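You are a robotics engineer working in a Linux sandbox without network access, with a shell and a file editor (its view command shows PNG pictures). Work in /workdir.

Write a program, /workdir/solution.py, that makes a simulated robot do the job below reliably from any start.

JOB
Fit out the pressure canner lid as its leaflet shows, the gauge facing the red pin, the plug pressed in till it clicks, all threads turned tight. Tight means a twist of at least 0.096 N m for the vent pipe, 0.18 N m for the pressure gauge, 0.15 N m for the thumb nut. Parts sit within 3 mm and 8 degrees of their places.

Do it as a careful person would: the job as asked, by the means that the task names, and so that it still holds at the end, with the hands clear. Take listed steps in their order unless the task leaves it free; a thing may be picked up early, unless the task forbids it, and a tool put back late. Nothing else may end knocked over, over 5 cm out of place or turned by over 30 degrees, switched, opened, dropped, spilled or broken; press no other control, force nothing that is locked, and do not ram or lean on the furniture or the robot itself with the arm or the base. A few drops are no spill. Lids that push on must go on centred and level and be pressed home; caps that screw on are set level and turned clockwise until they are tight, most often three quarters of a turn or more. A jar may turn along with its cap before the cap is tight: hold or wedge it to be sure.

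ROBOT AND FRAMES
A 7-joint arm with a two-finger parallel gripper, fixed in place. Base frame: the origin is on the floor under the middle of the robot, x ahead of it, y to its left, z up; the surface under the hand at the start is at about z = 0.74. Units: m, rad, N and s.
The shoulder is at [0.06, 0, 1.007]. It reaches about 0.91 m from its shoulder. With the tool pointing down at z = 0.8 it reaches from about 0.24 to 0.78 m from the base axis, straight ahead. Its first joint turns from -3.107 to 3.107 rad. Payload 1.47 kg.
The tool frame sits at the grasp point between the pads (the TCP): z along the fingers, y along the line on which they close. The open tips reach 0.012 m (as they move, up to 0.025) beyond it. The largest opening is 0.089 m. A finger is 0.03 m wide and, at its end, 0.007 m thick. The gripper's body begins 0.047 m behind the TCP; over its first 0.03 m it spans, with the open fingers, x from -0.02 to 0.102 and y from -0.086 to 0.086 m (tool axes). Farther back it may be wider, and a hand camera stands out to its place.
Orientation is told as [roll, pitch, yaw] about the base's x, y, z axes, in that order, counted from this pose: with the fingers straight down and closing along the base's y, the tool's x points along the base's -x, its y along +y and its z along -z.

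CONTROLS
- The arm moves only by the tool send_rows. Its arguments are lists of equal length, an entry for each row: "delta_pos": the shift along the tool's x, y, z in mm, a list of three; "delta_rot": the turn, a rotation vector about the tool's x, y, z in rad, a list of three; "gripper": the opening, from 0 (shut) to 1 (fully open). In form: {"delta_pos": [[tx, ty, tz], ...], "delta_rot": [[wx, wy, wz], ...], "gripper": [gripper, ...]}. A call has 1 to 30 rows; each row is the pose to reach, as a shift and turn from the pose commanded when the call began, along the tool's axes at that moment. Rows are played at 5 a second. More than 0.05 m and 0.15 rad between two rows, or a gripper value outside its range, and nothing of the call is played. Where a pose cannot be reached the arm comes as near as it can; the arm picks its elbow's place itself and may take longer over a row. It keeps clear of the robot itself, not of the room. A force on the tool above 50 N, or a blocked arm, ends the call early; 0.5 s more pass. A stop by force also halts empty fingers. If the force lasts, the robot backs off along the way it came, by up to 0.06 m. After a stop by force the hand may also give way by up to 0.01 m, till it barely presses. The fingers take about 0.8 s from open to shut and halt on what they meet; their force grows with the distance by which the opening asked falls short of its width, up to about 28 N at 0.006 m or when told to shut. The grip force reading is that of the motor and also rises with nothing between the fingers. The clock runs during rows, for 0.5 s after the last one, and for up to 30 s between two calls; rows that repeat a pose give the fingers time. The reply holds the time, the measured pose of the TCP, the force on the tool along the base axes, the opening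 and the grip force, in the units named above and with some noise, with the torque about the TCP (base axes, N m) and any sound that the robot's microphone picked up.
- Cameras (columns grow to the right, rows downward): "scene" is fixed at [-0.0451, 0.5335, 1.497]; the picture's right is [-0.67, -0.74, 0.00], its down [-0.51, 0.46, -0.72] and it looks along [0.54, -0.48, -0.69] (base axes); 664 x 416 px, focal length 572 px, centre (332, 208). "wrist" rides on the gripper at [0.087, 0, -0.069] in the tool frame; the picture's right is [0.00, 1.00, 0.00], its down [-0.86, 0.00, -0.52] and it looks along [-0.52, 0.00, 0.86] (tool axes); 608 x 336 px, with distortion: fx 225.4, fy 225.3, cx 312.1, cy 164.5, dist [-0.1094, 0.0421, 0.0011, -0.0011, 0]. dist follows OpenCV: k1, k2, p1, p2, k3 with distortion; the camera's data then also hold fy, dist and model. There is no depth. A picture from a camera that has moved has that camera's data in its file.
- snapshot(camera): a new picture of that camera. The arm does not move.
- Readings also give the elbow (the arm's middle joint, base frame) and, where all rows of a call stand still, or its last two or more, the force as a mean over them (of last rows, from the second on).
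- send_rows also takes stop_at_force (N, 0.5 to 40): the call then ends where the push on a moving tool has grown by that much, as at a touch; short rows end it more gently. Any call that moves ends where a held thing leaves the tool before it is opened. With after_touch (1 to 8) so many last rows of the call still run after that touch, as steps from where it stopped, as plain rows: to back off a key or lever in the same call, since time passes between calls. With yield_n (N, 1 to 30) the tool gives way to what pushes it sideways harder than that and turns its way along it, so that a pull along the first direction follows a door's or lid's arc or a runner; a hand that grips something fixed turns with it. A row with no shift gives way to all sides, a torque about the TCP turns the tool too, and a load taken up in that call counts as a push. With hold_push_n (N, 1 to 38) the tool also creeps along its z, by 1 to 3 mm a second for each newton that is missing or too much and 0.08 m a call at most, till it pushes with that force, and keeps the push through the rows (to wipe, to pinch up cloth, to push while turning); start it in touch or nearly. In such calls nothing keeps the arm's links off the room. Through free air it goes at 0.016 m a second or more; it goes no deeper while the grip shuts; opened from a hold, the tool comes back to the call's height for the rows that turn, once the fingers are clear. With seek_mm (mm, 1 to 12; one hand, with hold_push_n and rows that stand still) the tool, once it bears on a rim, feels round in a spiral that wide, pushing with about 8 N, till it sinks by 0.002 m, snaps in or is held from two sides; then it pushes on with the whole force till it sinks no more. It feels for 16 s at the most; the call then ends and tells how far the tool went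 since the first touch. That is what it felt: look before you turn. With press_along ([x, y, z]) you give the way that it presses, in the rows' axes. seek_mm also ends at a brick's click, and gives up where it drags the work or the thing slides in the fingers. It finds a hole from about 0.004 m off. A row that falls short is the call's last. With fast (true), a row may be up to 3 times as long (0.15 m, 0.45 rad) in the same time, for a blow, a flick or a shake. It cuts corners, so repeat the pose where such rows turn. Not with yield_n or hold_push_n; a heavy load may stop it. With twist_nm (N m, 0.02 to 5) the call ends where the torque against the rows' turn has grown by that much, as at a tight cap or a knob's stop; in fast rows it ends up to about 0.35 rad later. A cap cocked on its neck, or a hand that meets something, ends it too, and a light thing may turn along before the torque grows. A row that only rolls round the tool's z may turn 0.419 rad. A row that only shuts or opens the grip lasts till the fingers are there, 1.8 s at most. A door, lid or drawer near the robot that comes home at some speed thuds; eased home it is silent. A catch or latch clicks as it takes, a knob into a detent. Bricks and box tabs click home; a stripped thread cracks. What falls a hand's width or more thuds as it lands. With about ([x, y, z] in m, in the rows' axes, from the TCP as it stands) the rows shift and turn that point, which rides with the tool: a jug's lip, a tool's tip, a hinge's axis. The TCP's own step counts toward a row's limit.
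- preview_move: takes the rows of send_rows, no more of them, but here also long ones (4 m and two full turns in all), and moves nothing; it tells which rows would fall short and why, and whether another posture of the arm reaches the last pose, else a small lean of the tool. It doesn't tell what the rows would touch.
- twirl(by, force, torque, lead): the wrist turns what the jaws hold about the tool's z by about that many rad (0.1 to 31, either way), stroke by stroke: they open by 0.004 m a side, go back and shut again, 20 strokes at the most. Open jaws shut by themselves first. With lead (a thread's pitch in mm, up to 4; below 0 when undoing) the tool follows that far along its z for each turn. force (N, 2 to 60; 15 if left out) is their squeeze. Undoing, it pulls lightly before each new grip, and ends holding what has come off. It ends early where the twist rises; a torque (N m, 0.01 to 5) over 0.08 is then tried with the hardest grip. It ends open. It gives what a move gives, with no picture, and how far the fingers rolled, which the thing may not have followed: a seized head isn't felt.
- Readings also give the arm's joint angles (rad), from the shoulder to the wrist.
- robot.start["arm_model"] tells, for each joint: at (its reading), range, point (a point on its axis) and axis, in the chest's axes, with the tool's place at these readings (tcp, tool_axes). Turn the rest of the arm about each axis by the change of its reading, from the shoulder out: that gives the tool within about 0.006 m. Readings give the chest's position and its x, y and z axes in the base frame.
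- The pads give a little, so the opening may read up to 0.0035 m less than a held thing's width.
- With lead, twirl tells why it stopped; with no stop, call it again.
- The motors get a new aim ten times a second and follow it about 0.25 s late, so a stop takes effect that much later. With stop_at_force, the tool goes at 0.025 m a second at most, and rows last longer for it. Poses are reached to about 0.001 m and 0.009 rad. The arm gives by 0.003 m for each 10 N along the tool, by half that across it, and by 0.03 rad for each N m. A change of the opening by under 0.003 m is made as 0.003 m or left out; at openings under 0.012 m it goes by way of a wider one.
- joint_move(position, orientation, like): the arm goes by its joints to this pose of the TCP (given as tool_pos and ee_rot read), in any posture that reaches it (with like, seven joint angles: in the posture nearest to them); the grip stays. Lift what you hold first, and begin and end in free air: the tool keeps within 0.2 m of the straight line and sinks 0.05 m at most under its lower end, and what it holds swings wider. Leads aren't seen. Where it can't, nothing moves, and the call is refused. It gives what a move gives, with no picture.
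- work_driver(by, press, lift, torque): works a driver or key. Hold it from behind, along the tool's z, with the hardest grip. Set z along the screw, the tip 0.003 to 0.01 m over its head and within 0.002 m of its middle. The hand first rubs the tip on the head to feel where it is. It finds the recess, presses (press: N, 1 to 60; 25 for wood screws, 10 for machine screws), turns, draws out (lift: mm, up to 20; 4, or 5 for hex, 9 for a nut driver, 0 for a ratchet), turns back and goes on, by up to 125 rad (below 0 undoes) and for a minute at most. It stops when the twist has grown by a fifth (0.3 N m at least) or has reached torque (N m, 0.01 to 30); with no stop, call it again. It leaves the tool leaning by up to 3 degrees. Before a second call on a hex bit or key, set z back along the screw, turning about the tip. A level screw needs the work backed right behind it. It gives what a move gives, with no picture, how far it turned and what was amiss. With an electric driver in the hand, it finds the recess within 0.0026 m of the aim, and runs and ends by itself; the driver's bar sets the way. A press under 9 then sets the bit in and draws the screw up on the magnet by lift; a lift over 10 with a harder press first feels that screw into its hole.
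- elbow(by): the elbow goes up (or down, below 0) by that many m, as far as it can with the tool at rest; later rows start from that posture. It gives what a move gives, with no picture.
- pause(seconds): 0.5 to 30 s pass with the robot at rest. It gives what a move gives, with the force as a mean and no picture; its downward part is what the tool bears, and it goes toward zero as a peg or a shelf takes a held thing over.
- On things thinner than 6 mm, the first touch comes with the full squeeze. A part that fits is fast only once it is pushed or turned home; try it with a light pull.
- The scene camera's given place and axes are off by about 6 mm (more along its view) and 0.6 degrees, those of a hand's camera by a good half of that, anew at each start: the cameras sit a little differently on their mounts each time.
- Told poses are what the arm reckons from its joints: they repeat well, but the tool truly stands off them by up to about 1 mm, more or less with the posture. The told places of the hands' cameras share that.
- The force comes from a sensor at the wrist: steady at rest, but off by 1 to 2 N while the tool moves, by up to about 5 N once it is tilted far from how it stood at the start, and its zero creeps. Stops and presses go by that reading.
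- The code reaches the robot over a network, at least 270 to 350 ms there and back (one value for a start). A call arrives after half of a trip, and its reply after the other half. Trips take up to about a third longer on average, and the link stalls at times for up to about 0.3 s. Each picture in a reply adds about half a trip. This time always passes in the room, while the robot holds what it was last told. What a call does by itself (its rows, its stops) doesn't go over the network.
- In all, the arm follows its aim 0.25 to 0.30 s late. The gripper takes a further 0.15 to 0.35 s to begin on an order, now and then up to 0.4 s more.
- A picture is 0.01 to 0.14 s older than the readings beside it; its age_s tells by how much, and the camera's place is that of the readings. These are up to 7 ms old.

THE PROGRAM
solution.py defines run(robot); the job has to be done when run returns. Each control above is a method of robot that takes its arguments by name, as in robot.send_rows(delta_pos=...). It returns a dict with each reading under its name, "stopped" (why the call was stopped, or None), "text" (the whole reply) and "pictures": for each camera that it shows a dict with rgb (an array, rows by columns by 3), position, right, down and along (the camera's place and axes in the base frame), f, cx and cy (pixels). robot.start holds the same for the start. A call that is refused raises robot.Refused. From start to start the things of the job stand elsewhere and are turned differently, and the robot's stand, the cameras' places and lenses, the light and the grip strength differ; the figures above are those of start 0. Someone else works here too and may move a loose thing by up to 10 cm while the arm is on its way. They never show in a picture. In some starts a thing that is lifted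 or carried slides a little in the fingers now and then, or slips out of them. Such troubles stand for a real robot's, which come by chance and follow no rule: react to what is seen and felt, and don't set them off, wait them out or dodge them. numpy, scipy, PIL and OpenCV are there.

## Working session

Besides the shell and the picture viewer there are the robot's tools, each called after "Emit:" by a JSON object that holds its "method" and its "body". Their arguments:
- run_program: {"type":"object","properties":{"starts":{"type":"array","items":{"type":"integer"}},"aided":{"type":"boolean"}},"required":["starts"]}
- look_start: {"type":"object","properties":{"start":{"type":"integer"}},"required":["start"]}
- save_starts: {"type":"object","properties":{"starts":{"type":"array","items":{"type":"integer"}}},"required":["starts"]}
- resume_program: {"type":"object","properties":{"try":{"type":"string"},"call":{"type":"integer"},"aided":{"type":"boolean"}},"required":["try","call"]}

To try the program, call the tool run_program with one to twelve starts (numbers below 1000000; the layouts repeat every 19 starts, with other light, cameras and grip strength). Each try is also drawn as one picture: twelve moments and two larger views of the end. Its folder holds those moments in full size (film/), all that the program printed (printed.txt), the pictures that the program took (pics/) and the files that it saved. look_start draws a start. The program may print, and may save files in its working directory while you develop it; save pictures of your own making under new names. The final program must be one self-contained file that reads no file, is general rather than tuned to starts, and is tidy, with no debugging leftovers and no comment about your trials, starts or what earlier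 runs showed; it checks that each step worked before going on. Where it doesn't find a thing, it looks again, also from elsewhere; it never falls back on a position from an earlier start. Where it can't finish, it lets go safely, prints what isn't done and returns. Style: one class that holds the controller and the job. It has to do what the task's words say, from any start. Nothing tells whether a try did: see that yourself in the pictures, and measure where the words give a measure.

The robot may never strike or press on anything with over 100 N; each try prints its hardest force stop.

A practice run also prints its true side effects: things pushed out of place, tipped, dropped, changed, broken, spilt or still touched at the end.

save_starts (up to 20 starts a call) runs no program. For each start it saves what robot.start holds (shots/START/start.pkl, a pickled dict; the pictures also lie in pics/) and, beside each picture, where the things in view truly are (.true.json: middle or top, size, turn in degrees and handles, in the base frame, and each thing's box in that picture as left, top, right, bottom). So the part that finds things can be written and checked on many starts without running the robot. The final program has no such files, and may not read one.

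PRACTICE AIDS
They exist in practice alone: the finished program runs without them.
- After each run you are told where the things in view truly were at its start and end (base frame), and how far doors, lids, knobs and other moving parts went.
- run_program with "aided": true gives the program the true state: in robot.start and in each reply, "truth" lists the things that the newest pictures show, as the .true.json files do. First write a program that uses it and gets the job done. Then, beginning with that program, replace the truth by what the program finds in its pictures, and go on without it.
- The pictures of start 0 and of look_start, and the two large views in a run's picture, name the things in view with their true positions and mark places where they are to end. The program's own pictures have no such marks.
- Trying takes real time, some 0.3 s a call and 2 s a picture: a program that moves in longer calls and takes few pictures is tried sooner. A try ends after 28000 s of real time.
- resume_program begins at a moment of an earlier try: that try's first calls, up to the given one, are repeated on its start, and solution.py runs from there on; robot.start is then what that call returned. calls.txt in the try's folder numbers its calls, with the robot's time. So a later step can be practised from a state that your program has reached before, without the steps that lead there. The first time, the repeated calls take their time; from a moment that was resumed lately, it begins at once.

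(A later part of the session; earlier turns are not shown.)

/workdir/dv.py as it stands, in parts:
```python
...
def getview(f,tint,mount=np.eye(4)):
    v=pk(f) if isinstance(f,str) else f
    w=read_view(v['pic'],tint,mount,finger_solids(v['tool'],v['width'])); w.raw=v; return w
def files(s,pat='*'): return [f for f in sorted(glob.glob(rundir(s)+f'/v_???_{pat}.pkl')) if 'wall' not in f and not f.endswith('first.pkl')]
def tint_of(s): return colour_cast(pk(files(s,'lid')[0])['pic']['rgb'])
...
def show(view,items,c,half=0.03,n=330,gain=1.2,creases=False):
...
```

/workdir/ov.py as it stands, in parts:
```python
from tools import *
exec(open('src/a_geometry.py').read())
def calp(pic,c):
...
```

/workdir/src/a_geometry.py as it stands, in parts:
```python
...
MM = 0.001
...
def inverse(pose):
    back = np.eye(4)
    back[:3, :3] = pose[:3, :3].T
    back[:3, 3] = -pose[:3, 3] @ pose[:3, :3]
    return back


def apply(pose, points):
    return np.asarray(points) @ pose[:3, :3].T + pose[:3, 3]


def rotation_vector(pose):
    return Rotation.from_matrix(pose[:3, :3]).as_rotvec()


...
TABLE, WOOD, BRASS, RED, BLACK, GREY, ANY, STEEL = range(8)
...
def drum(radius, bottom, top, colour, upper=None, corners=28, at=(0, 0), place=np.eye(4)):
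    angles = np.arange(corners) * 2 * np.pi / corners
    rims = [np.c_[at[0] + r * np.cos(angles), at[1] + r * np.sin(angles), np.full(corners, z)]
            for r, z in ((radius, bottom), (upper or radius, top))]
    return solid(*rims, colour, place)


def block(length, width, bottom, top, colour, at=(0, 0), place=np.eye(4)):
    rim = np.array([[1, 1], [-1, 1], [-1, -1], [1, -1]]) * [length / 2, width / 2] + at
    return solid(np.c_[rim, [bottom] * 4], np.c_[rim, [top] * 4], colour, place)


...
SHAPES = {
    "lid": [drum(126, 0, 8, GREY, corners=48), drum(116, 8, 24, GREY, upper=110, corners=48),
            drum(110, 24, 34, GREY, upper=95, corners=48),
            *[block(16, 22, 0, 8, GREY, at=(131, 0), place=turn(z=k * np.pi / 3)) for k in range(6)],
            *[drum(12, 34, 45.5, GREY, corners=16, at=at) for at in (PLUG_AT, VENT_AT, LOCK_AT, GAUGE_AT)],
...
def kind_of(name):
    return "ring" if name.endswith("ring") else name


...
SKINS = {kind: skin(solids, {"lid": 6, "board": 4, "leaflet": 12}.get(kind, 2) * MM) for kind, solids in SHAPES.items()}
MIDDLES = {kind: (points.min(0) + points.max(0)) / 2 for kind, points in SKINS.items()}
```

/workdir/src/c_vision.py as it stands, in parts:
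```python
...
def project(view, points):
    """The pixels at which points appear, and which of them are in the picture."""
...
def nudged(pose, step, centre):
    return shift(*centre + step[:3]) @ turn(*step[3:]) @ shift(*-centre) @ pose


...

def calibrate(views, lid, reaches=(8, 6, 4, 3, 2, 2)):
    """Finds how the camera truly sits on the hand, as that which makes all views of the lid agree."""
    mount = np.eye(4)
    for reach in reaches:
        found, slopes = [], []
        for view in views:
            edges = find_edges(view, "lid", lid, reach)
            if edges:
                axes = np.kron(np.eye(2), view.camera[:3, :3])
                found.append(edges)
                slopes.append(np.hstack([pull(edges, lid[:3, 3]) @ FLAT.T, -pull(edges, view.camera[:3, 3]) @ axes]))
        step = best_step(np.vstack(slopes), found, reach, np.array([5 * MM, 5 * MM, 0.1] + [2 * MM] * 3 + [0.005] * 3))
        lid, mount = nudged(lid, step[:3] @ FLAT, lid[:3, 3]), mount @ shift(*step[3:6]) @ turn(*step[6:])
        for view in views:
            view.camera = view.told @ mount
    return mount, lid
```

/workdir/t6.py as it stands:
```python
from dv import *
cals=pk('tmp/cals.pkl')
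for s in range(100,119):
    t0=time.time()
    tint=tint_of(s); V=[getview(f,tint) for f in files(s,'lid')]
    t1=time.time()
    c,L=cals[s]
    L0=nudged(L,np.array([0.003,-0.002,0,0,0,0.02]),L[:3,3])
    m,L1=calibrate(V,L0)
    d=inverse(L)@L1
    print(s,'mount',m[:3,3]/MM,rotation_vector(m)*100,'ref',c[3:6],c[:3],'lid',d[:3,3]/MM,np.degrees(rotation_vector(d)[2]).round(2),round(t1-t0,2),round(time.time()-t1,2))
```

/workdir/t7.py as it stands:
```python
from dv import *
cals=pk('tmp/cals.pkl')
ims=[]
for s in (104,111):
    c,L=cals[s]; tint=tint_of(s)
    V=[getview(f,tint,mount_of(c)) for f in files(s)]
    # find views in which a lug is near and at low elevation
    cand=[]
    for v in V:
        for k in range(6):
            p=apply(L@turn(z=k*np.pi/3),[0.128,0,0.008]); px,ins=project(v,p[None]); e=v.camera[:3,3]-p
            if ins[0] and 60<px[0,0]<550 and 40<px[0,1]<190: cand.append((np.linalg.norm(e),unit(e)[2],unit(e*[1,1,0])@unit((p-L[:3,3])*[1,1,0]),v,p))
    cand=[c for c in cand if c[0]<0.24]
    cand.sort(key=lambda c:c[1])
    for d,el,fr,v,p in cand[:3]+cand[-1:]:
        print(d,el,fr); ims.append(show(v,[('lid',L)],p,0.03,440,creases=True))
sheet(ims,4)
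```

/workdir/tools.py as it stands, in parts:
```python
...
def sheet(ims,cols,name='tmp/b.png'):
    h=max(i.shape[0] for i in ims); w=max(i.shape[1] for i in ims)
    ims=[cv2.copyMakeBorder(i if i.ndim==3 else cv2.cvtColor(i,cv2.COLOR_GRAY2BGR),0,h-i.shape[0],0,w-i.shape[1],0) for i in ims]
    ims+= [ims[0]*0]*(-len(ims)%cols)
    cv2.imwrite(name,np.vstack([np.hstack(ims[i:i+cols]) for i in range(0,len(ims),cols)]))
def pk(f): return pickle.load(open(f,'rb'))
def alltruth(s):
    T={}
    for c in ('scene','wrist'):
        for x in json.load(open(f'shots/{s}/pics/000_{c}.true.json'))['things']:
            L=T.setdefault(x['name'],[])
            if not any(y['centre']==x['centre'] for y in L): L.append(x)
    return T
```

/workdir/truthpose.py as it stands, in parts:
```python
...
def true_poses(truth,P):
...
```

View /workdir/tmp/b.png

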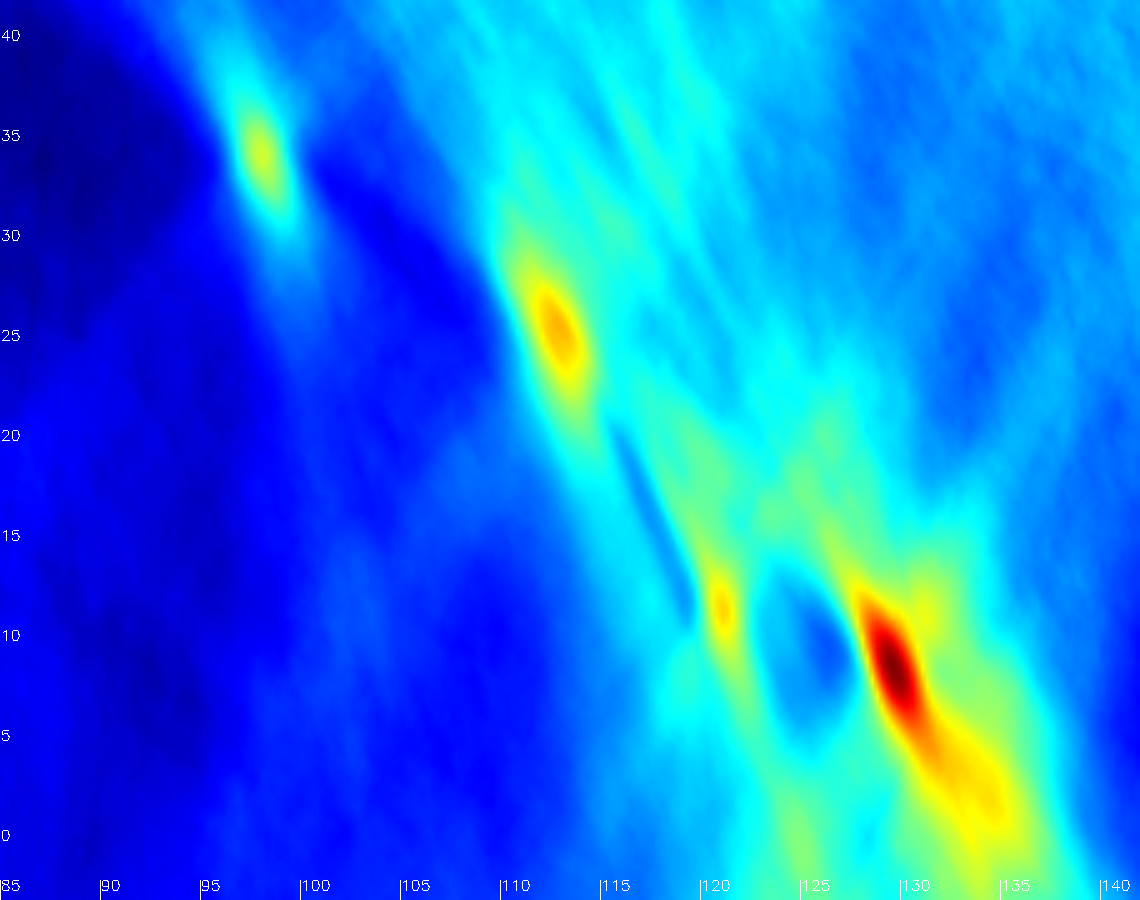

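```bash
cd /workdir && python3 - <<'E'
s=open('src/a_geometry.py').read()
s=s.replace('''[drum(126, 0, 8, GREY, corners=48), drum(116, 8, 24, GREY, upper=110, corners=48),
            drum(110, 24, 34, GREY, upper=95, corners=48),
            *[block(16, 22, 0, 8, GREY, at=(131, 0)''','''[drum(129.3, 0, 9.5, GREY, corners=60), drum(121.3, 9.5, 25.7, GREY, upper=112.8, corners=48),
            drum(112.8, 25.7, 34, GREY, upper=98, corners=48),
            *[block(16, 26, 0, 7.7, GREY, at=(131, 0)''')
open('src/a_geometry.py','w').write(s)
E
python3 t6.py; python3 t7.py
```

```text
100 mount [-0.099  1.771 -2.725] [-0.648 -0.345 -0.091] ref [ 0.292  1.667 -2.541] [-0.626 -0.52   0.185] lid [0.059 0.05  0.   ] 0.25 0.26 0.41
101 mount [-1.429  1.134  5.604] [0.135 0.526 0.032] ref [-1.542  0.999  5.719] [0.116 0.58  0.232] lid [ 0.032 -0.025  0.   ] 0.01 0.25 0.4
102 mount [ 0.232  1.323 -3.106] [-0.841 -0.658 -0.733] ref [ 0.493  1.052 -3.195] [-0.917 -0.807 -0.283] lid [ 0.055 -0.097  0.   ] 0.19 0.24 0.41
103 mount [ 2.174 -2.678  0.104] [ 0.423 -0.149 -0.532] ref [ 2.378 -2.68   0.266] [ 0.496 -0.289 -0.336] lid [-0.08   0.004  0.   ] 0.13 0.24 0.4
104 mount [2.248 3.266 0.334] [ 0.445 -0.07  -0.472] ref [1.866 2.06  0.35 ] [-0.009  0.089 -0.146] lid [-0.171  0.332  0.   ] 0.28 0.22 0.4
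105 mount [ 1.538  3.334 -2.87 ] [ 0.168 -0.185 -0.408] ref [ 1.492  3.02  -2.836] [ 0.079 -0.152 -0.494] lid [0.039 0.205 0.   ] 0.03 0.22 0.39
106 mount [-0.738 -3.166 -5.283] [-0.511 -0.521 -0.804] ref [-0.584 -3.263 -5.257] [-0.515 -0.643 -0.856] lid [-0.032  0.038  0.   ] 0.04 0.23 0.39
107 mount [ 0.738 -1.937  2.835] [-0.407 -0.938 -1.18 ] ref [ 1.028 -1.886  2.836] [-0.289 -1.155 -0.736] lid [-0.001  0.04   0.   ] 0.34 0.23 0.4
108 mount [2.715 1.74  3.881] [-0.077  0.392 -0.231] ref [3.055 1.393 4.084] [-0.191  0.227  0.206] lid [0.026 0.093 0.   ] 0.34 0.24 0.42
109 mount [-0.443 -1.238 -4.003] [0.446 0.039 0.042] ref [ 0.05  -1.408 -4.117] [ 0.437 -0.176  0.399] lid [0.21  0.166 0.   ] 0.31 0.24 0.41
110 mount [-1.997 -1.369 -0.667] [ 0.935  0.407 -0.451] ref [-1.937 -2.029 -0.956] [ 0.638  0.373 -0.096] lid [ 0.179 -0.109  0.   ] 0.12 0.24 0.43
111 mount [-1.956 -0.312  3.152] [ 0.051  0.747 -0.568] ref [-1.735 -0.425  3.459] [ 0.058  0.685 -0.411] lid [0.034 0.002 0.   ] 0.15 0.24 0.4
112 mount [-0.838  2.176  4.117] [ 0.455  0.59  -0.421] ref [-0.874  1.589  4.049] [ 0.29   0.529 -0.224] lid [-0.008 -0.196  0.   ] -0.1 0.24 0.43
113 mount [ 2.425  5.245 -2.093] [-0.243  0.639 -0.672] ref [ 2.868  4.745 -1.494] [-0.445  0.441 -0.007] lid [-0.026  0.072  0.   ] 0.42 0.22 0.4
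114 mount [4.196 2.128 7.803] [-0.219  0.204 -0.043] ref [3.77  1.8   8.012] [-0.357  0.328 -0.257] lid [-0.23   0.339  0.   ] -0.0 0.22 0.39
115 mount [-3.985 -3.458 -5.803] [-0.005  0.997 -1.107] ref [-3.133 -3.557 -5.433] [ 0.089  0.578 -0.319] lid [ 0.11  -0.006  0.   ] 0.54 0.21 0.38
116 mount [0.261 1.811 0.716] [ 0.602  0.739 -0.332] ref [0.307 1.525 0.623] [0.481 0.653 0.091] lid [-0.06   0.269  0.   ] 0.35 0.22 0.38
117 mount [-3.729 -0.932 -3.171] [ 0.318 -0.051 -1.168] ref [-3.29  -0.938 -2.981] [ 0.38  -0.244 -1.092] lid [0.057 0.07  0.   ] 0.18 0.24 0.39
118 mount [2.624 3.301 0.53 ] [ 0.191 -0.005  0.262] ref [3.09  2.794 1.014] [-0.009 -0.25   0.476] lid [-0.377 -0.185  0.   ] -0.03 0.24 0.41
0.2081833863887151 0.5165834522553712 0.5559182938366936
0.21149389723791737 0.5174916946293469 -0.7409087598395606
0.17714761233272494 0.5726723595656179 0.22683086384326828
0.2072043496368848 0.998299066117355 -0.877314435342825
0.23933894772319006 0.588661167178261 -0.8256943037424433
0.2380328583850946 0.5910316527716967 -0.8274516113726631
0.21149495937940943 0.603868987768475 0.38353824570635886
0.2029065963142397 0.9976280694580989 -0.758291189356206
```

View /workdir/tmp/b.png

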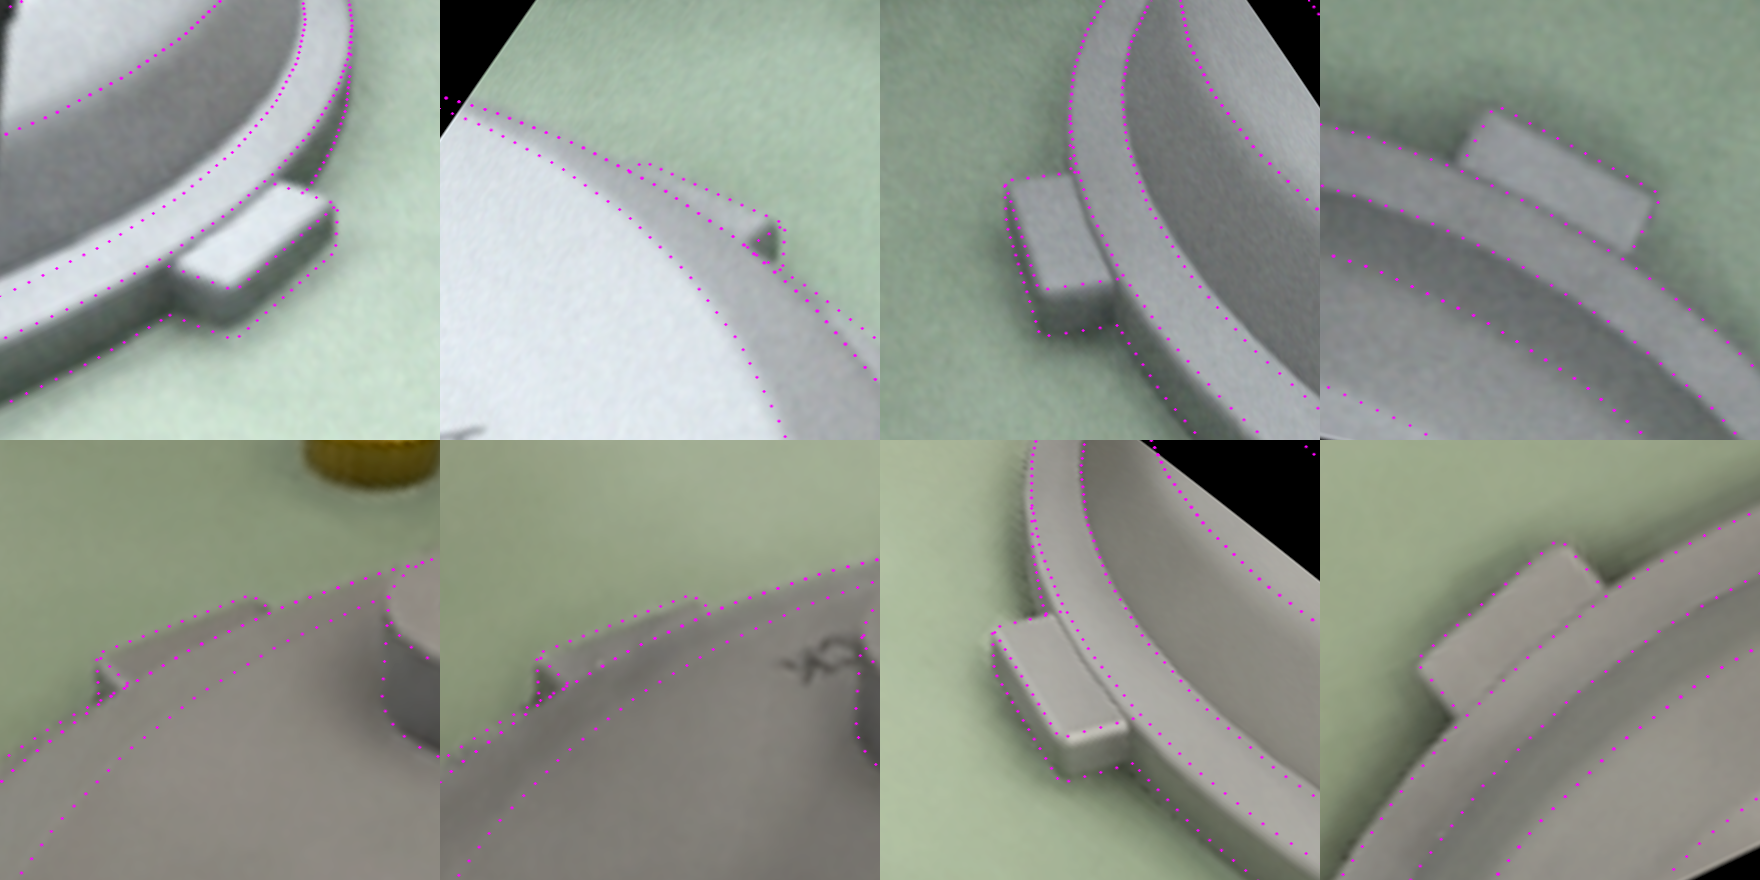

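```bash
cd /workdir && sed -i 's/def calibrate(views, lid, reaches=(8, 6, 4, 3, 2, 2)):/def calibrate(views, lid, reaches=(8, 8, 6, 4, 3, 2, 2, 2)):/; s/np.array(\[5 \* MM, 5 \* MM, 0.1\] + \[2 \* MM\] \* 3 + \[0.005\] \* 3)/np.array([5 * MM, 5 * MM, 0.1] + [4 * MM] * 3 + [0.015] * 3)/' src/c_vision.py && cat > t6.py <<'E'
from dv import *
cals=pk('tmp/cals.pkl'); out={}
for s in range(100,119):
    t0=time.time()
    tint=tint_of(s); V=[getview(f,tint) for f in files(s,'lid')]
    t1=time.time()
    c,L=cals[s]
    L0=nudged(L,np.array([0.003,-0.002,0,0,0,0.02]),L[:3,3])
    m,L1=calibrate(V,L0)
    V+=[getview(f,tint,m) for f in files(s,'left')+files(s,'right')]
    m2,L2=calibrate(V,L1,(8,8,6,4,3,2,2,2))
    d=inverse(L)@L1; d2=inverse(L)@L2
    print(s,'mount',m[:3,3]/MM-c[3:6],rotation_vector(m)*100-c[:3],'lid',d[:2,3]/MM,np.degrees(rotation_vector(d)[2]).round(2),'|',m2[:3,3]/MM-c[3:6],rotation_vector(m2)*100-c[:3],'lid',d2[:2,3]/MM,np.degrees(rotation_vector(d2)[2]).round(2))
    out[s]=(m2,L2)
pickle.dump(out,open('tmp/cals2.pkl','wb'))
E
python3 t6.py
```

```text
100 mount [-0.396  0.104 -0.186] [-0.023  0.178 -0.28 ] lid [0.06  0.051] 0.25 | [ 0.161 -0.054 -0.212] [-0.054 -0.108  0.056] lid [-0.076 -0.009] 0.02
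101 mount [ 0.089  0.139 -0.112] [ 0.02  -0.04  -0.208] lid [ 0.033 -0.029] 0.02 | [ 0.522 -0.14  -0.15 ] [-0.129 -0.304 -0.19 ] lid [-0.01   0.029] -0.05
102 mount [-0.269  0.273  0.092] [ 0.079  0.153 -0.453] lid [ 0.057 -0.098] 0.2 | [ 0.012  0.227 -0.078] [ 0.083 -0.02  -0.113] lid [ 0.06  -0.072] -0.03
103 mount [-0.209  0.001 -0.167] [-0.073  0.143 -0.196] lid [-0.079  0.005] 0.13 | [-0.168  0.126 -0.226] [ 0.026  0.101 -0.023] lid [-0.025 -0.052] -0.01
104 mount [ 0.392  1.201 -0.016] [ 0.454 -0.164 -0.324] lid [-0.172  0.336] 0.28 | [0.578 0.794 0.067] [ 0.289 -0.25  -0.168] lid [-0.078  0.25 ] 0.15
105 mount [ 0.05   0.312 -0.037] [ 0.087 -0.035  0.092] lid [0.038 0.205] 0.03 | [-0.009  0.262 -0.157] [ 0.103 -0.023  0.15 ] lid [0.006 0.147] 0.02
106 mount [-0.157  0.091 -0.029] [-0.001  0.125  0.037] lid [-0.037  0.037] 0.05 | [-0.358  0.271 -0.249] [0.117 0.178 0.097] lid [0.016 0.085] 0.06
107 mount [-0.292 -0.048 -0.002] [-0.117  0.218 -0.442] lid [-0.002  0.04 ] 0.34 | [ 0.104 -0.162 -0.09 ] [-0.137 -0.    -0.048] lid [-0.087  0.088] 0.1
108 mount [-0.353  0.337 -0.201] [ 0.109  0.171 -0.433] lid [0.026 0.088] 0.33 | [ 0.05   0.206 -0.226] [ 0.056 -0.049 -0.067] lid [-0.064  0.062] 0.1
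109 mount [-0.504  0.172  0.111] [ 0.011  0.219 -0.362] lid [0.211 0.161] 0.31 | [-0.078 -0.119 -0.034] [-0.102  0.01   0.017] lid [0.061 0.014] 0.01
110 mount [-0.06   0.653  0.289] [ 0.294  0.034 -0.355] lid [ 0.177 -0.11 ] 0.12 | [0.261 0.501 0.126] [ 0.237 -0.143 -0.091] lid [0.158 0.005] -0.07
111 mount [-0.232  0.117 -0.305] [-0.005  0.068 -0.162] lid [0.036 0.001] 0.15 | [ 0.182 -0.091 -0.379] [-0.102 -0.142  0.023] lid [-0.058 -0.048] -0.0
112 mount [0.036 0.581 0.069] [ 0.161  0.059 -0.198] lid [-0.009 -0.195] -0.1 | [ 0.473  0.31  -0.007] [ 0.065 -0.176 -0.267] lid [ 0.04  -0.025] -0.11
113 mount [-0.436  0.491 -0.604] [ 0.197  0.195 -0.663] lid [-0.028  0.072] 0.42 | [ 0.347  0.323 -0.567] [ 0.125 -0.227  0.034] lid [-0.183 -0.001] -0.05
114 mount [ 0.45   0.336 -0.206] [ 0.141 -0.135  0.222] lid [-0.232  0.338] -0.01 | [ 0.029  0.37  -0.141] [0.192 0.038 0.178] lid [-0.167  0.352] 0.13
115 mount [-0.862  0.089 -0.369] [-0.097  0.425 -0.793] lid [ 0.11  -0.008] 0.54 | [-0.164  0.018 -0.244] [-0.087  0.078 -0.082] lid [-0.054  0.017] 0.1
116 mount [-0.025  0.285  0.101] [ 0.12   0.078 -0.414] lid [-0.065  0.268] 0.34 | [0.454 0.    0.102] [-0.031 -0.151  0.016] lid [-0.146  0.287] 0.05
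117 mount [-0.435  0.001 -0.191] [-0.066  0.192 -0.076] lid [0.055 0.071] 0.18 | [-0.003 -0.108 -0.207] [-0.087 -0.04   0.187] lid [-0.03   0.062] 0.02
118 mount [-0.481  0.504 -0.483] [ 0.201  0.253 -0.234] lid [-0.382 -0.187] -0.02 | [-0.167  0.482 -0.576] [ 0.187  0.095 -0.056] lid [-0.352 -0.165] -0.15
```

```bash
cd /workdir && cat >> dv.py <<'E'
def setup(s):
    m,L=pk('tmp/cals2.pkl')[s]; return m,L,tint_of(s)
def closeups(s,name,m,tint):
    V=[getview(f,tint,m) for f in files(s,name.replace(' ','_'))]
    P={}
    for f in files(s): 
        if name.endswith('ring'): true_poses(pk(f)['truth'],P)
    for v in V: true_poses(v.raw['truth'],P)
    return V,P
PARTS=['handle','nut','plug','pin','vent pipe','regulator','first ring','second ring','washer','gauge']
E
cat > t9.py <<'E'
from dv import *
name=sys.argv[1]; S=[int(a) for a in sys.argv[2:]] or range(100,119)
ims=[]
for s in S:
    m,L,tint=setup(s); V,P=closeups(s,name,m,tint); k=kind_of(name)
    if not V or name not in P: continue
    T=P[name]
    if name.endswith('ring'):
        v=V[0]; T=min([P[n] for n in P if n.endswith('ring')],key=lambda p:np.linalg.norm(project(v,p[None,:3,3])[0][0]-v.centre))
    p,q=fit(V,k,T,FREE)
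    d=apply(p,MIDDLES[k])-apply(T,MIDDLES[k])
    print(s,'d',d/MM,'rot',np.degrees(rotation_vector(inverse(T)@p)).round(1),'q %.2f'%q, 'tilt %.0f'%np.degrees(np.arccos(np.clip(T[2,2],-1,1))))
    for v in V[:2]: ims.append(show(v,[(k,p)],apply(p,MIDDLES[k]),np.ptp(SKINS[k],axis=0).max()*0.7,300))
sheet(ims[:24],6)
E
python3 t9.py "vent pipe"
```

```text
100 d [0.512 0.411 0.407] rot [-1.4  0.2 25.2] q 0.41 tilt 90
101 d [ 0.717  0.056 -0.158] rot [3.2 0.8 3.6] q 0.28 tilt 90
102 d [0.17  0.091 0.272] rot [ -1.1  -0.1 -22.2] q 0.46 tilt 90
103 d [-1.054 -0.887 -0.385] rot [-0.2 -1.5 -8. ] q 0.35 tilt 90
104 d [ 0.691 -0.38   0.229] rot [ 4.7  1.7 23.5] q 0.44 tilt 90
105 d [0.001 0.524 0.189] rot [ 0.5 -0.7 26.4] q 0.42 tilt 90
106 d [-0.492 -0.632  0.03 ] rot [-0.2 -0.1 23.5] q 0.32 tilt 90
107 d [ 0.871  0.165 -1.178] rot [-2.4 -0.3 13.5] q 0.43 tilt 66
108 d [-0.034  1.157 -0.679] rot [  0.3   0.1 -24.6] q 0.42 tilt 90
109 d [ 0.844 -0.904  0.274] rot [-2.4 -0.9 -5.7] q 0.41 tilt 67
110 d [ 1.138  0.287 -0.034] rot [ 2.4  0.  18.7] q 0.45 tilt 90
111 d [-0.691 -1.742  0.145] rot [ 0.5  0.5 -3.7] q 0.41 tilt 90
112 d [-0.654  0.554 -0.658] rot [ 1.4 -1.  12.6] q 0.38 tilt 90
113 d [-0.065  0.919  0.199] rot [-1.  0. 24.] q 0.42 tilt 90
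114 d [-0.464  1.777 -0.797] rot [-4.7  0.4 -0.6] q 0.26 tilt 56
115 d [-0.745 -0.366 -0.064] rot [  0.   -0.2 -16. ] q 0.34 tilt 66
116 d [-0.381 -0.6   -0.068] rot [ -1.    0.6 -21.7] q 0.43 tilt 90
117 d [-0.929 -0.799  0.165] rot [ -2.   -1.  -23.4] q 0.49 tilt 90
118 d [-0.067  1.041 -1.545] rot [ 7.9  3.  -6.6] q 0.28 tilt 90
```

View /workdir/tmp/b.png

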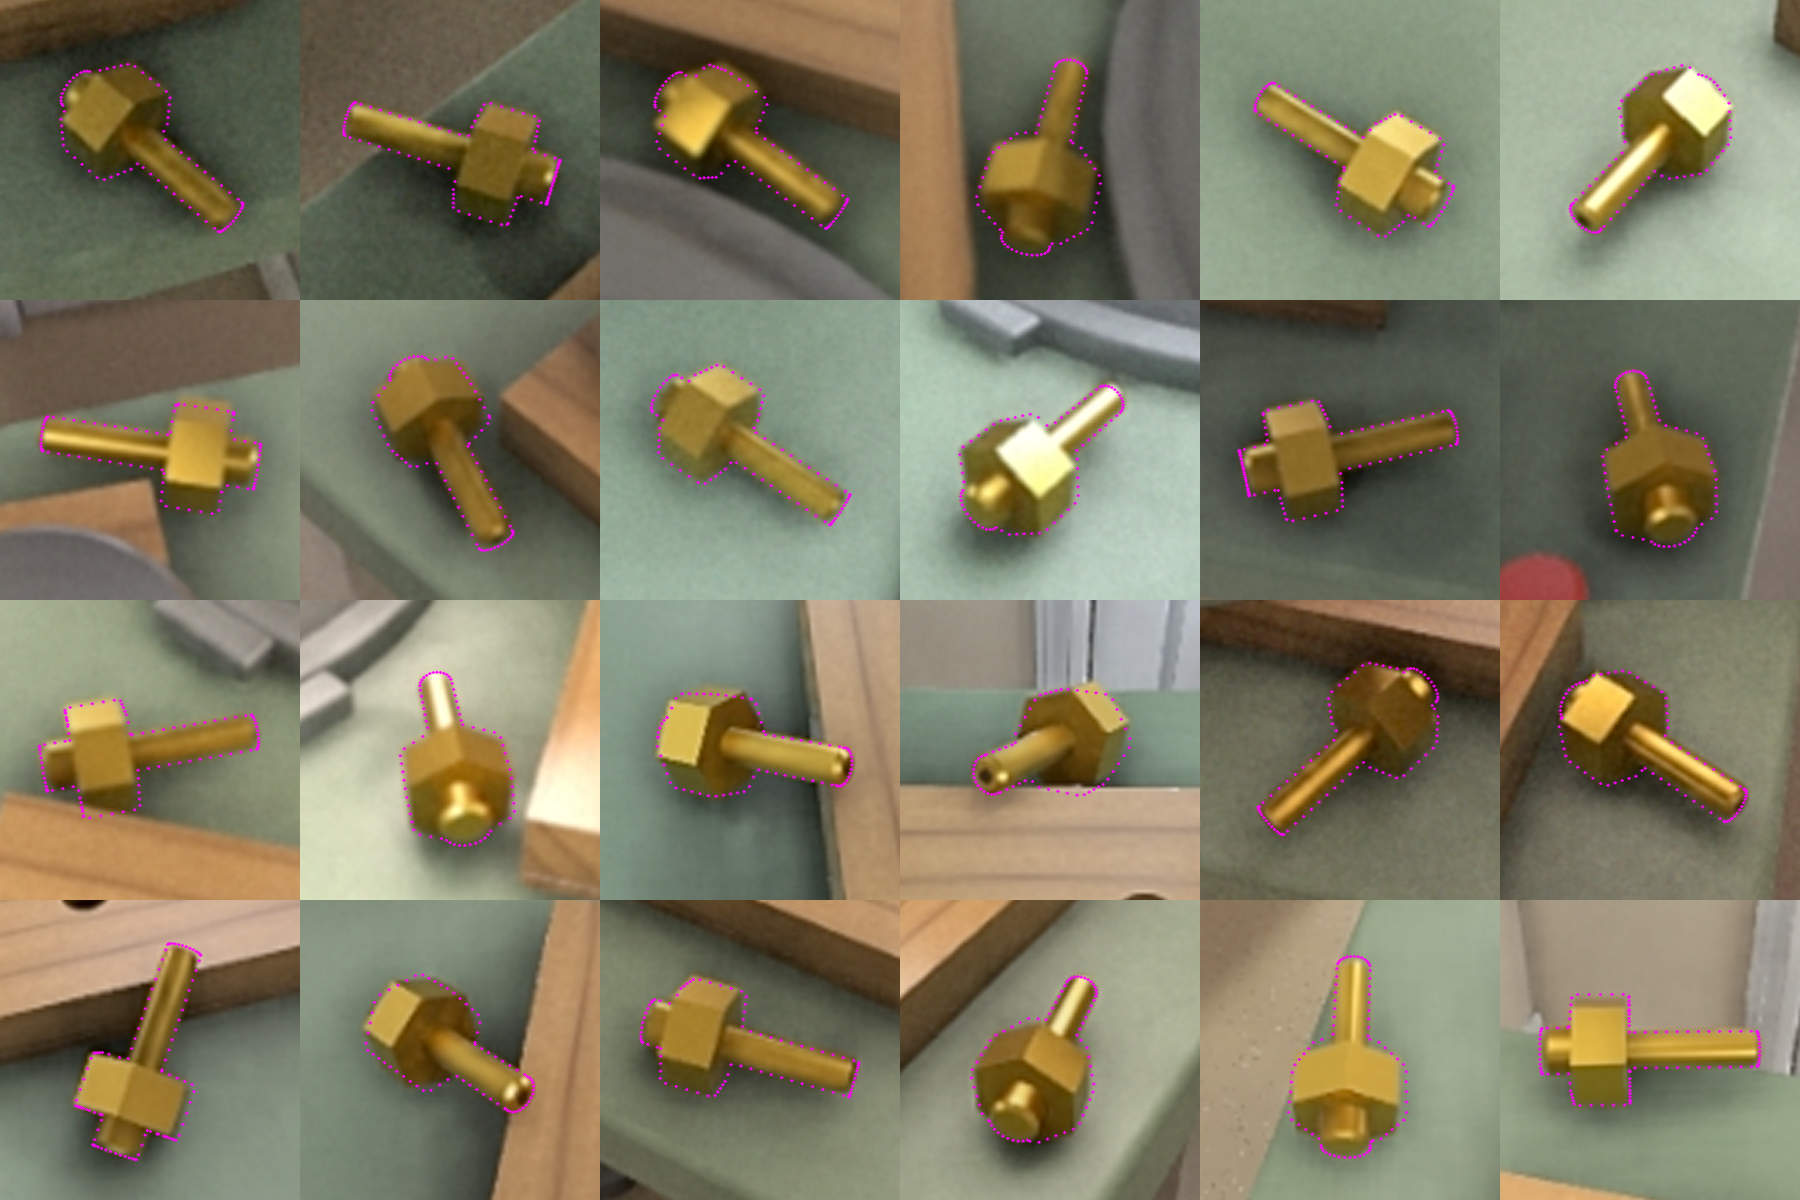

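```bash
cd /workdir && python3 t9.py "gauge"; python3 - <<'E'
from dv import *
for s in range(0,19):
    T=alltruth(s)
    print(s,[(np.round(np.array(t['centre'][2])*1000-740,1),t['tilt'],t['size']) for t in T.get('vent pipe',[])],[(np.round(np.array(t['centre'][2])*1000-740,1),t['tilt'],t['size']) for t in T.get('pressure gauge',[])])
E
```

```text
100 d [1.113 0.592 0.997] rot [ 2.  -0.2 -1.1] q 0.37 tilt 0
101 d [0.727 0.529 0.137] rot [ 0.5 -0.2 -2. ] q 0.39 tilt 108
102 d [-0.082 -0.827  0.051] rot [-0.  -0.2  0.4] q 0.57 tilt 90
103 d [ 0.133 -1.163  0.097] rot [ 0.6  0.4 -0.1] q 0.51 tilt 90
104 d [ 1.394 -0.094  0.401] rot [-0.  -0.1  0.5] q 0.45 tilt 90
105 d [ 0.392  0.505 -0.303] rot [-0.5  0.9  0.2] q 0.55 tilt 90
106 d [-0.682 -0.361  0.337] rot [ 0.1 -0.   0.5] q 0.32 tilt 0
107 d [0.06  0.622 0.443] rot [-1.   0.   0.2] q 0.50 tilt 90
108 d [ 0.228  0.508 -0.11 ] rot [-0.5 -0.3 -0.2] q 0.56 tilt 90
109 d [ 1.212 -0.682  0.844] rot [-0.7  0.3  0.1] q 0.46 tilt 90
110 d [0.67  0.294 0.394] rot [-0.7  0.   0.1] q 0.58 tilt 90
111 d [ 0.353 -1.309  0.148] rot [ 0.5  0.4 -0.2] q 0.60 tilt 90
112 d [-0.348  0.944  0.342] rot [-0.2  0.3  0.5] q 0.28 tilt 90
113 d [0.528 0.957 0.179] rot [0.7 0.2 0. ] q 0.55 tilt 90
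114 d [-0.439  1.739  0.511] rot [ 0.6  1.  -0.3] q 0.46 tilt 90
115 d [-0.875 -0.214 -0.027] rot [ -4.8   0.3 -18.1] q 0.49 tilt 77
116 d [-0.246 -0.933 -0.395] rot [-0.2  0.2 -0.5] q 0.54 tilt 90
117 d [-0.557 -0.394  0.121] rot [ 0.1  0.1 -0.1] q 0.55 tilt 90
118 d [ 0.33  -0.424  0.157] rot [0.1 0.8 0.3] q 0.48 tilt 90
0 [(np.float64(16.0), 56, [0.022, 0.019, 0.042])] [(np.float64(10.0), 90, [0.052, 0.02, 0.069])]
1 [(np.float64(15.0), 66, [0.022, 0.019, 0.042])] [(np.float64(17.0), 77, [0.052, 0.02, 0.069])]
2 [(np.float64(10.0), 90, [0.022, 0.019, 0.042])] [(np.float64(28.0), 90, [0.052, 0.02, 0.069])]
3 [(np.float64(10.0), 90, [0.022, 0.019, 0.042])] [(np.float64(28.0), 90, [0.052, 0.02, 0.069])]
4 [(np.float64(10.0), 90, [0.022, 0.019, 0.042])] [(np.float64(28.0), 90, [0.052, 0.02, 0.069])]
5 [(np.float64(10.0), 90, [0.022, 0.019, 0.042])] [(np.float64(52.0), 0, [0.052, 0.02, 0.069])]
6 [(np.float64(10.0), 90, [0.022, 0.019, 0.042])] [(np.float64(20.0), 108, [0.052, 0.02, 0.069])]
7 [(np.float64(10.0), 90, [0.022, 0.019, 0.042])] [(np.float64(10.0), 90, [0.052, 0.02, 0.069])]
8 [(np.float64(10.0), 90, [0.022, 0.019, 0.042])] [(np.float64(28.0), 90, [0.052, 0.02, 0.069])]
9 [(np.float64(10.0), 90, [0.022, 0.019, 0.042])] [(np.float64(28.0), 90, [0.052, 0.02, 0.069])]
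10 [(np.float64(10.0), 90, [0.022, 0.019, 0.042])] [(np.float64(10.0), 90, [0.052, 0.02, 0.069])]
11 [(np.float64(10.0), 90, [0.022, 0.019, 0.042])] [(np.float64(52.0), 0, [0.052, 0.02, 0.069])]
12 [(np.float64(15.0), 66, [0.022, 0.019, 0.042])] [(np.float64(28.0), 90, [0.052, 0.02, 0.069])]
13 [(np.float64(10.0), 90, [0.022, 0.019, 0.042])] [(np.float64(28.0), 90, [0.052, 0.02, 0.069])]
14 [(np.float64(15.0), 67, [0.022, 0.019, 0.042])] [(np.float64(10.0), 90, [0.052, 0.02, 0.069])]
15 [(np.float64(10.0), 90, [0.022, 0.019, 0.042])] [(np.float64(28.0), 90, [0.052, 0.02, 0.069])]
16 [(np.float64(10.0), 90, [0.022, 0.019, 0.042])] [(np.float64(28.0), 90, [0.052, 0.02, 0.069])]
17 [(np.float64(10.0), 90, [0.022, 0.019, 0.042])] [(np.float64(10.0), 90, [0.052, 0.02, 0.069])]
18 [(np.float64(10.0), 90, [0.022, 0.019, 0.042])] [(np.float64(28.0), 90, [0.052, 0.02, 0.069])]
```

View /workdir/tmp/b.png

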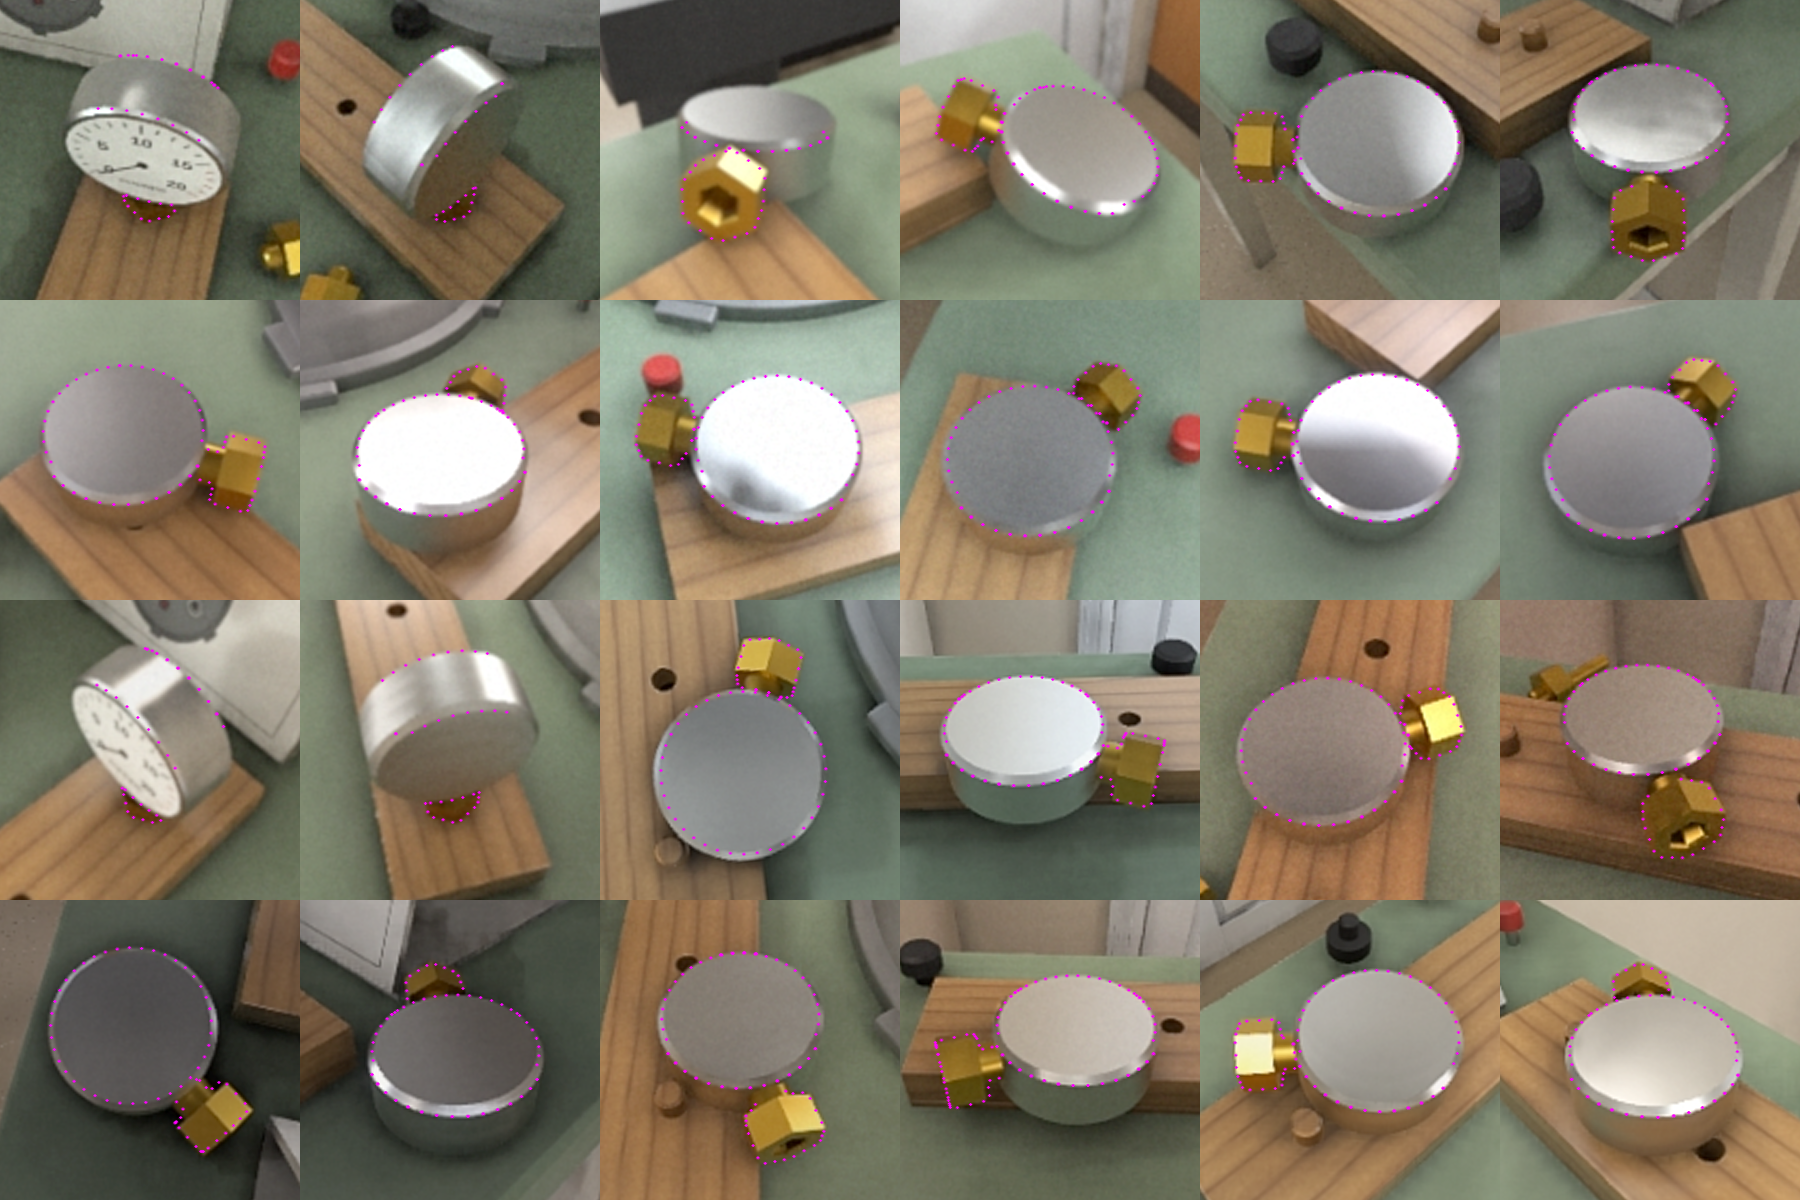

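```bash
cd /workdir && cat > t9b.py <<'E'
from dv import *
ims=[]
names=sys.argv[1].split(','); S=[int(a) for a in sys.argv[2:]] or range(100,119)
for name in names:
  row=[];D=[]
  for s in S:
    m,L,tint=setup(s); V,P=closeups(s,name,m,tint); k=kind_of(name)
    if not V or name not in P: continue
    T=P[name]
    if name.endswith('ring'):
        v=V[0]; T=min([P[n] for n in P if n.endswith('ring')],key=lambda p:np.linalg.norm(project(v,p[None,:3,3])[0][0]-v.centre))
    p,q=fit(V,k,T,FREE)
    d=apply(p,MIDDLES[k])-apply(T,MIDDLES[k]); D.append(np.r_[d/MM,np.degrees(np.linalg.norm(rotation_vector(inverse(T)@p)[:2])),q])
    v=V[s%len(V)]; row.append(show(v,[(k,p)],apply(p,MIDDLES[k]),np.ptp(SKINS[k],axis=0).max()*0.75,230))
  D=np.array(D); print(name,'mean',D.mean(0),'std',D.std(0),'max',np.abs(D).max(0),'minq',D[:,4].min())
  ims+=row[:8]
sheet(ims,8)
E
python3 t9b.py "handle,nut,plug,pin,regulator,first ring,washer"
```

```text
handle mean [-0.025  0.133 -0.303  2.969  0.332] std [1.204 1.216 0.606 1.676 0.092] max [2.212 2.826 2.228 7.61  0.505] minq 0.15198408469334643
nut mean [0.117 0.017 0.192 2.787 0.555] std [0.858 0.603 0.32  2.075 0.043] max [2.058 1.202 0.807 9.089 0.637] minq 0.4794925064055447
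plug mean [ 0.119 -0.008  0.24   2.351  0.68 ] std [0.776 0.802 0.311 1.782 0.102] max [1.556 1.709 0.791 6.34  0.828] minq 0.4880918987728885
pin mean [-0.153 -0.059 -0.022  2.468  0.678] std [0.584 0.949 0.401 1.693 0.037] max [1.511 2.02  0.743 7.254 0.732] minq 0.5940511006679384
regulator mean [-0.089  0.034  0.731  0.833  0.493] std [0.829 0.693 0.488 0.381 0.038] max [2.138 1.229 1.639 1.617 0.566] minq 0.421578550852273
first ring mean [ 0.205 -0.216  0.025  1.365  0.594] std [0.849 0.769 0.391 0.893 0.115] max [1.445 1.641 0.845 3.034 0.711] minq 0.3124277006068716
washer mean [0.144 0.075 1.033 3.362 0.637] std [0.747 0.684 0.351 1.237 0.094] max [1.501 1.27  2.012 6.155 0.736] minq 0.459091413710667
```

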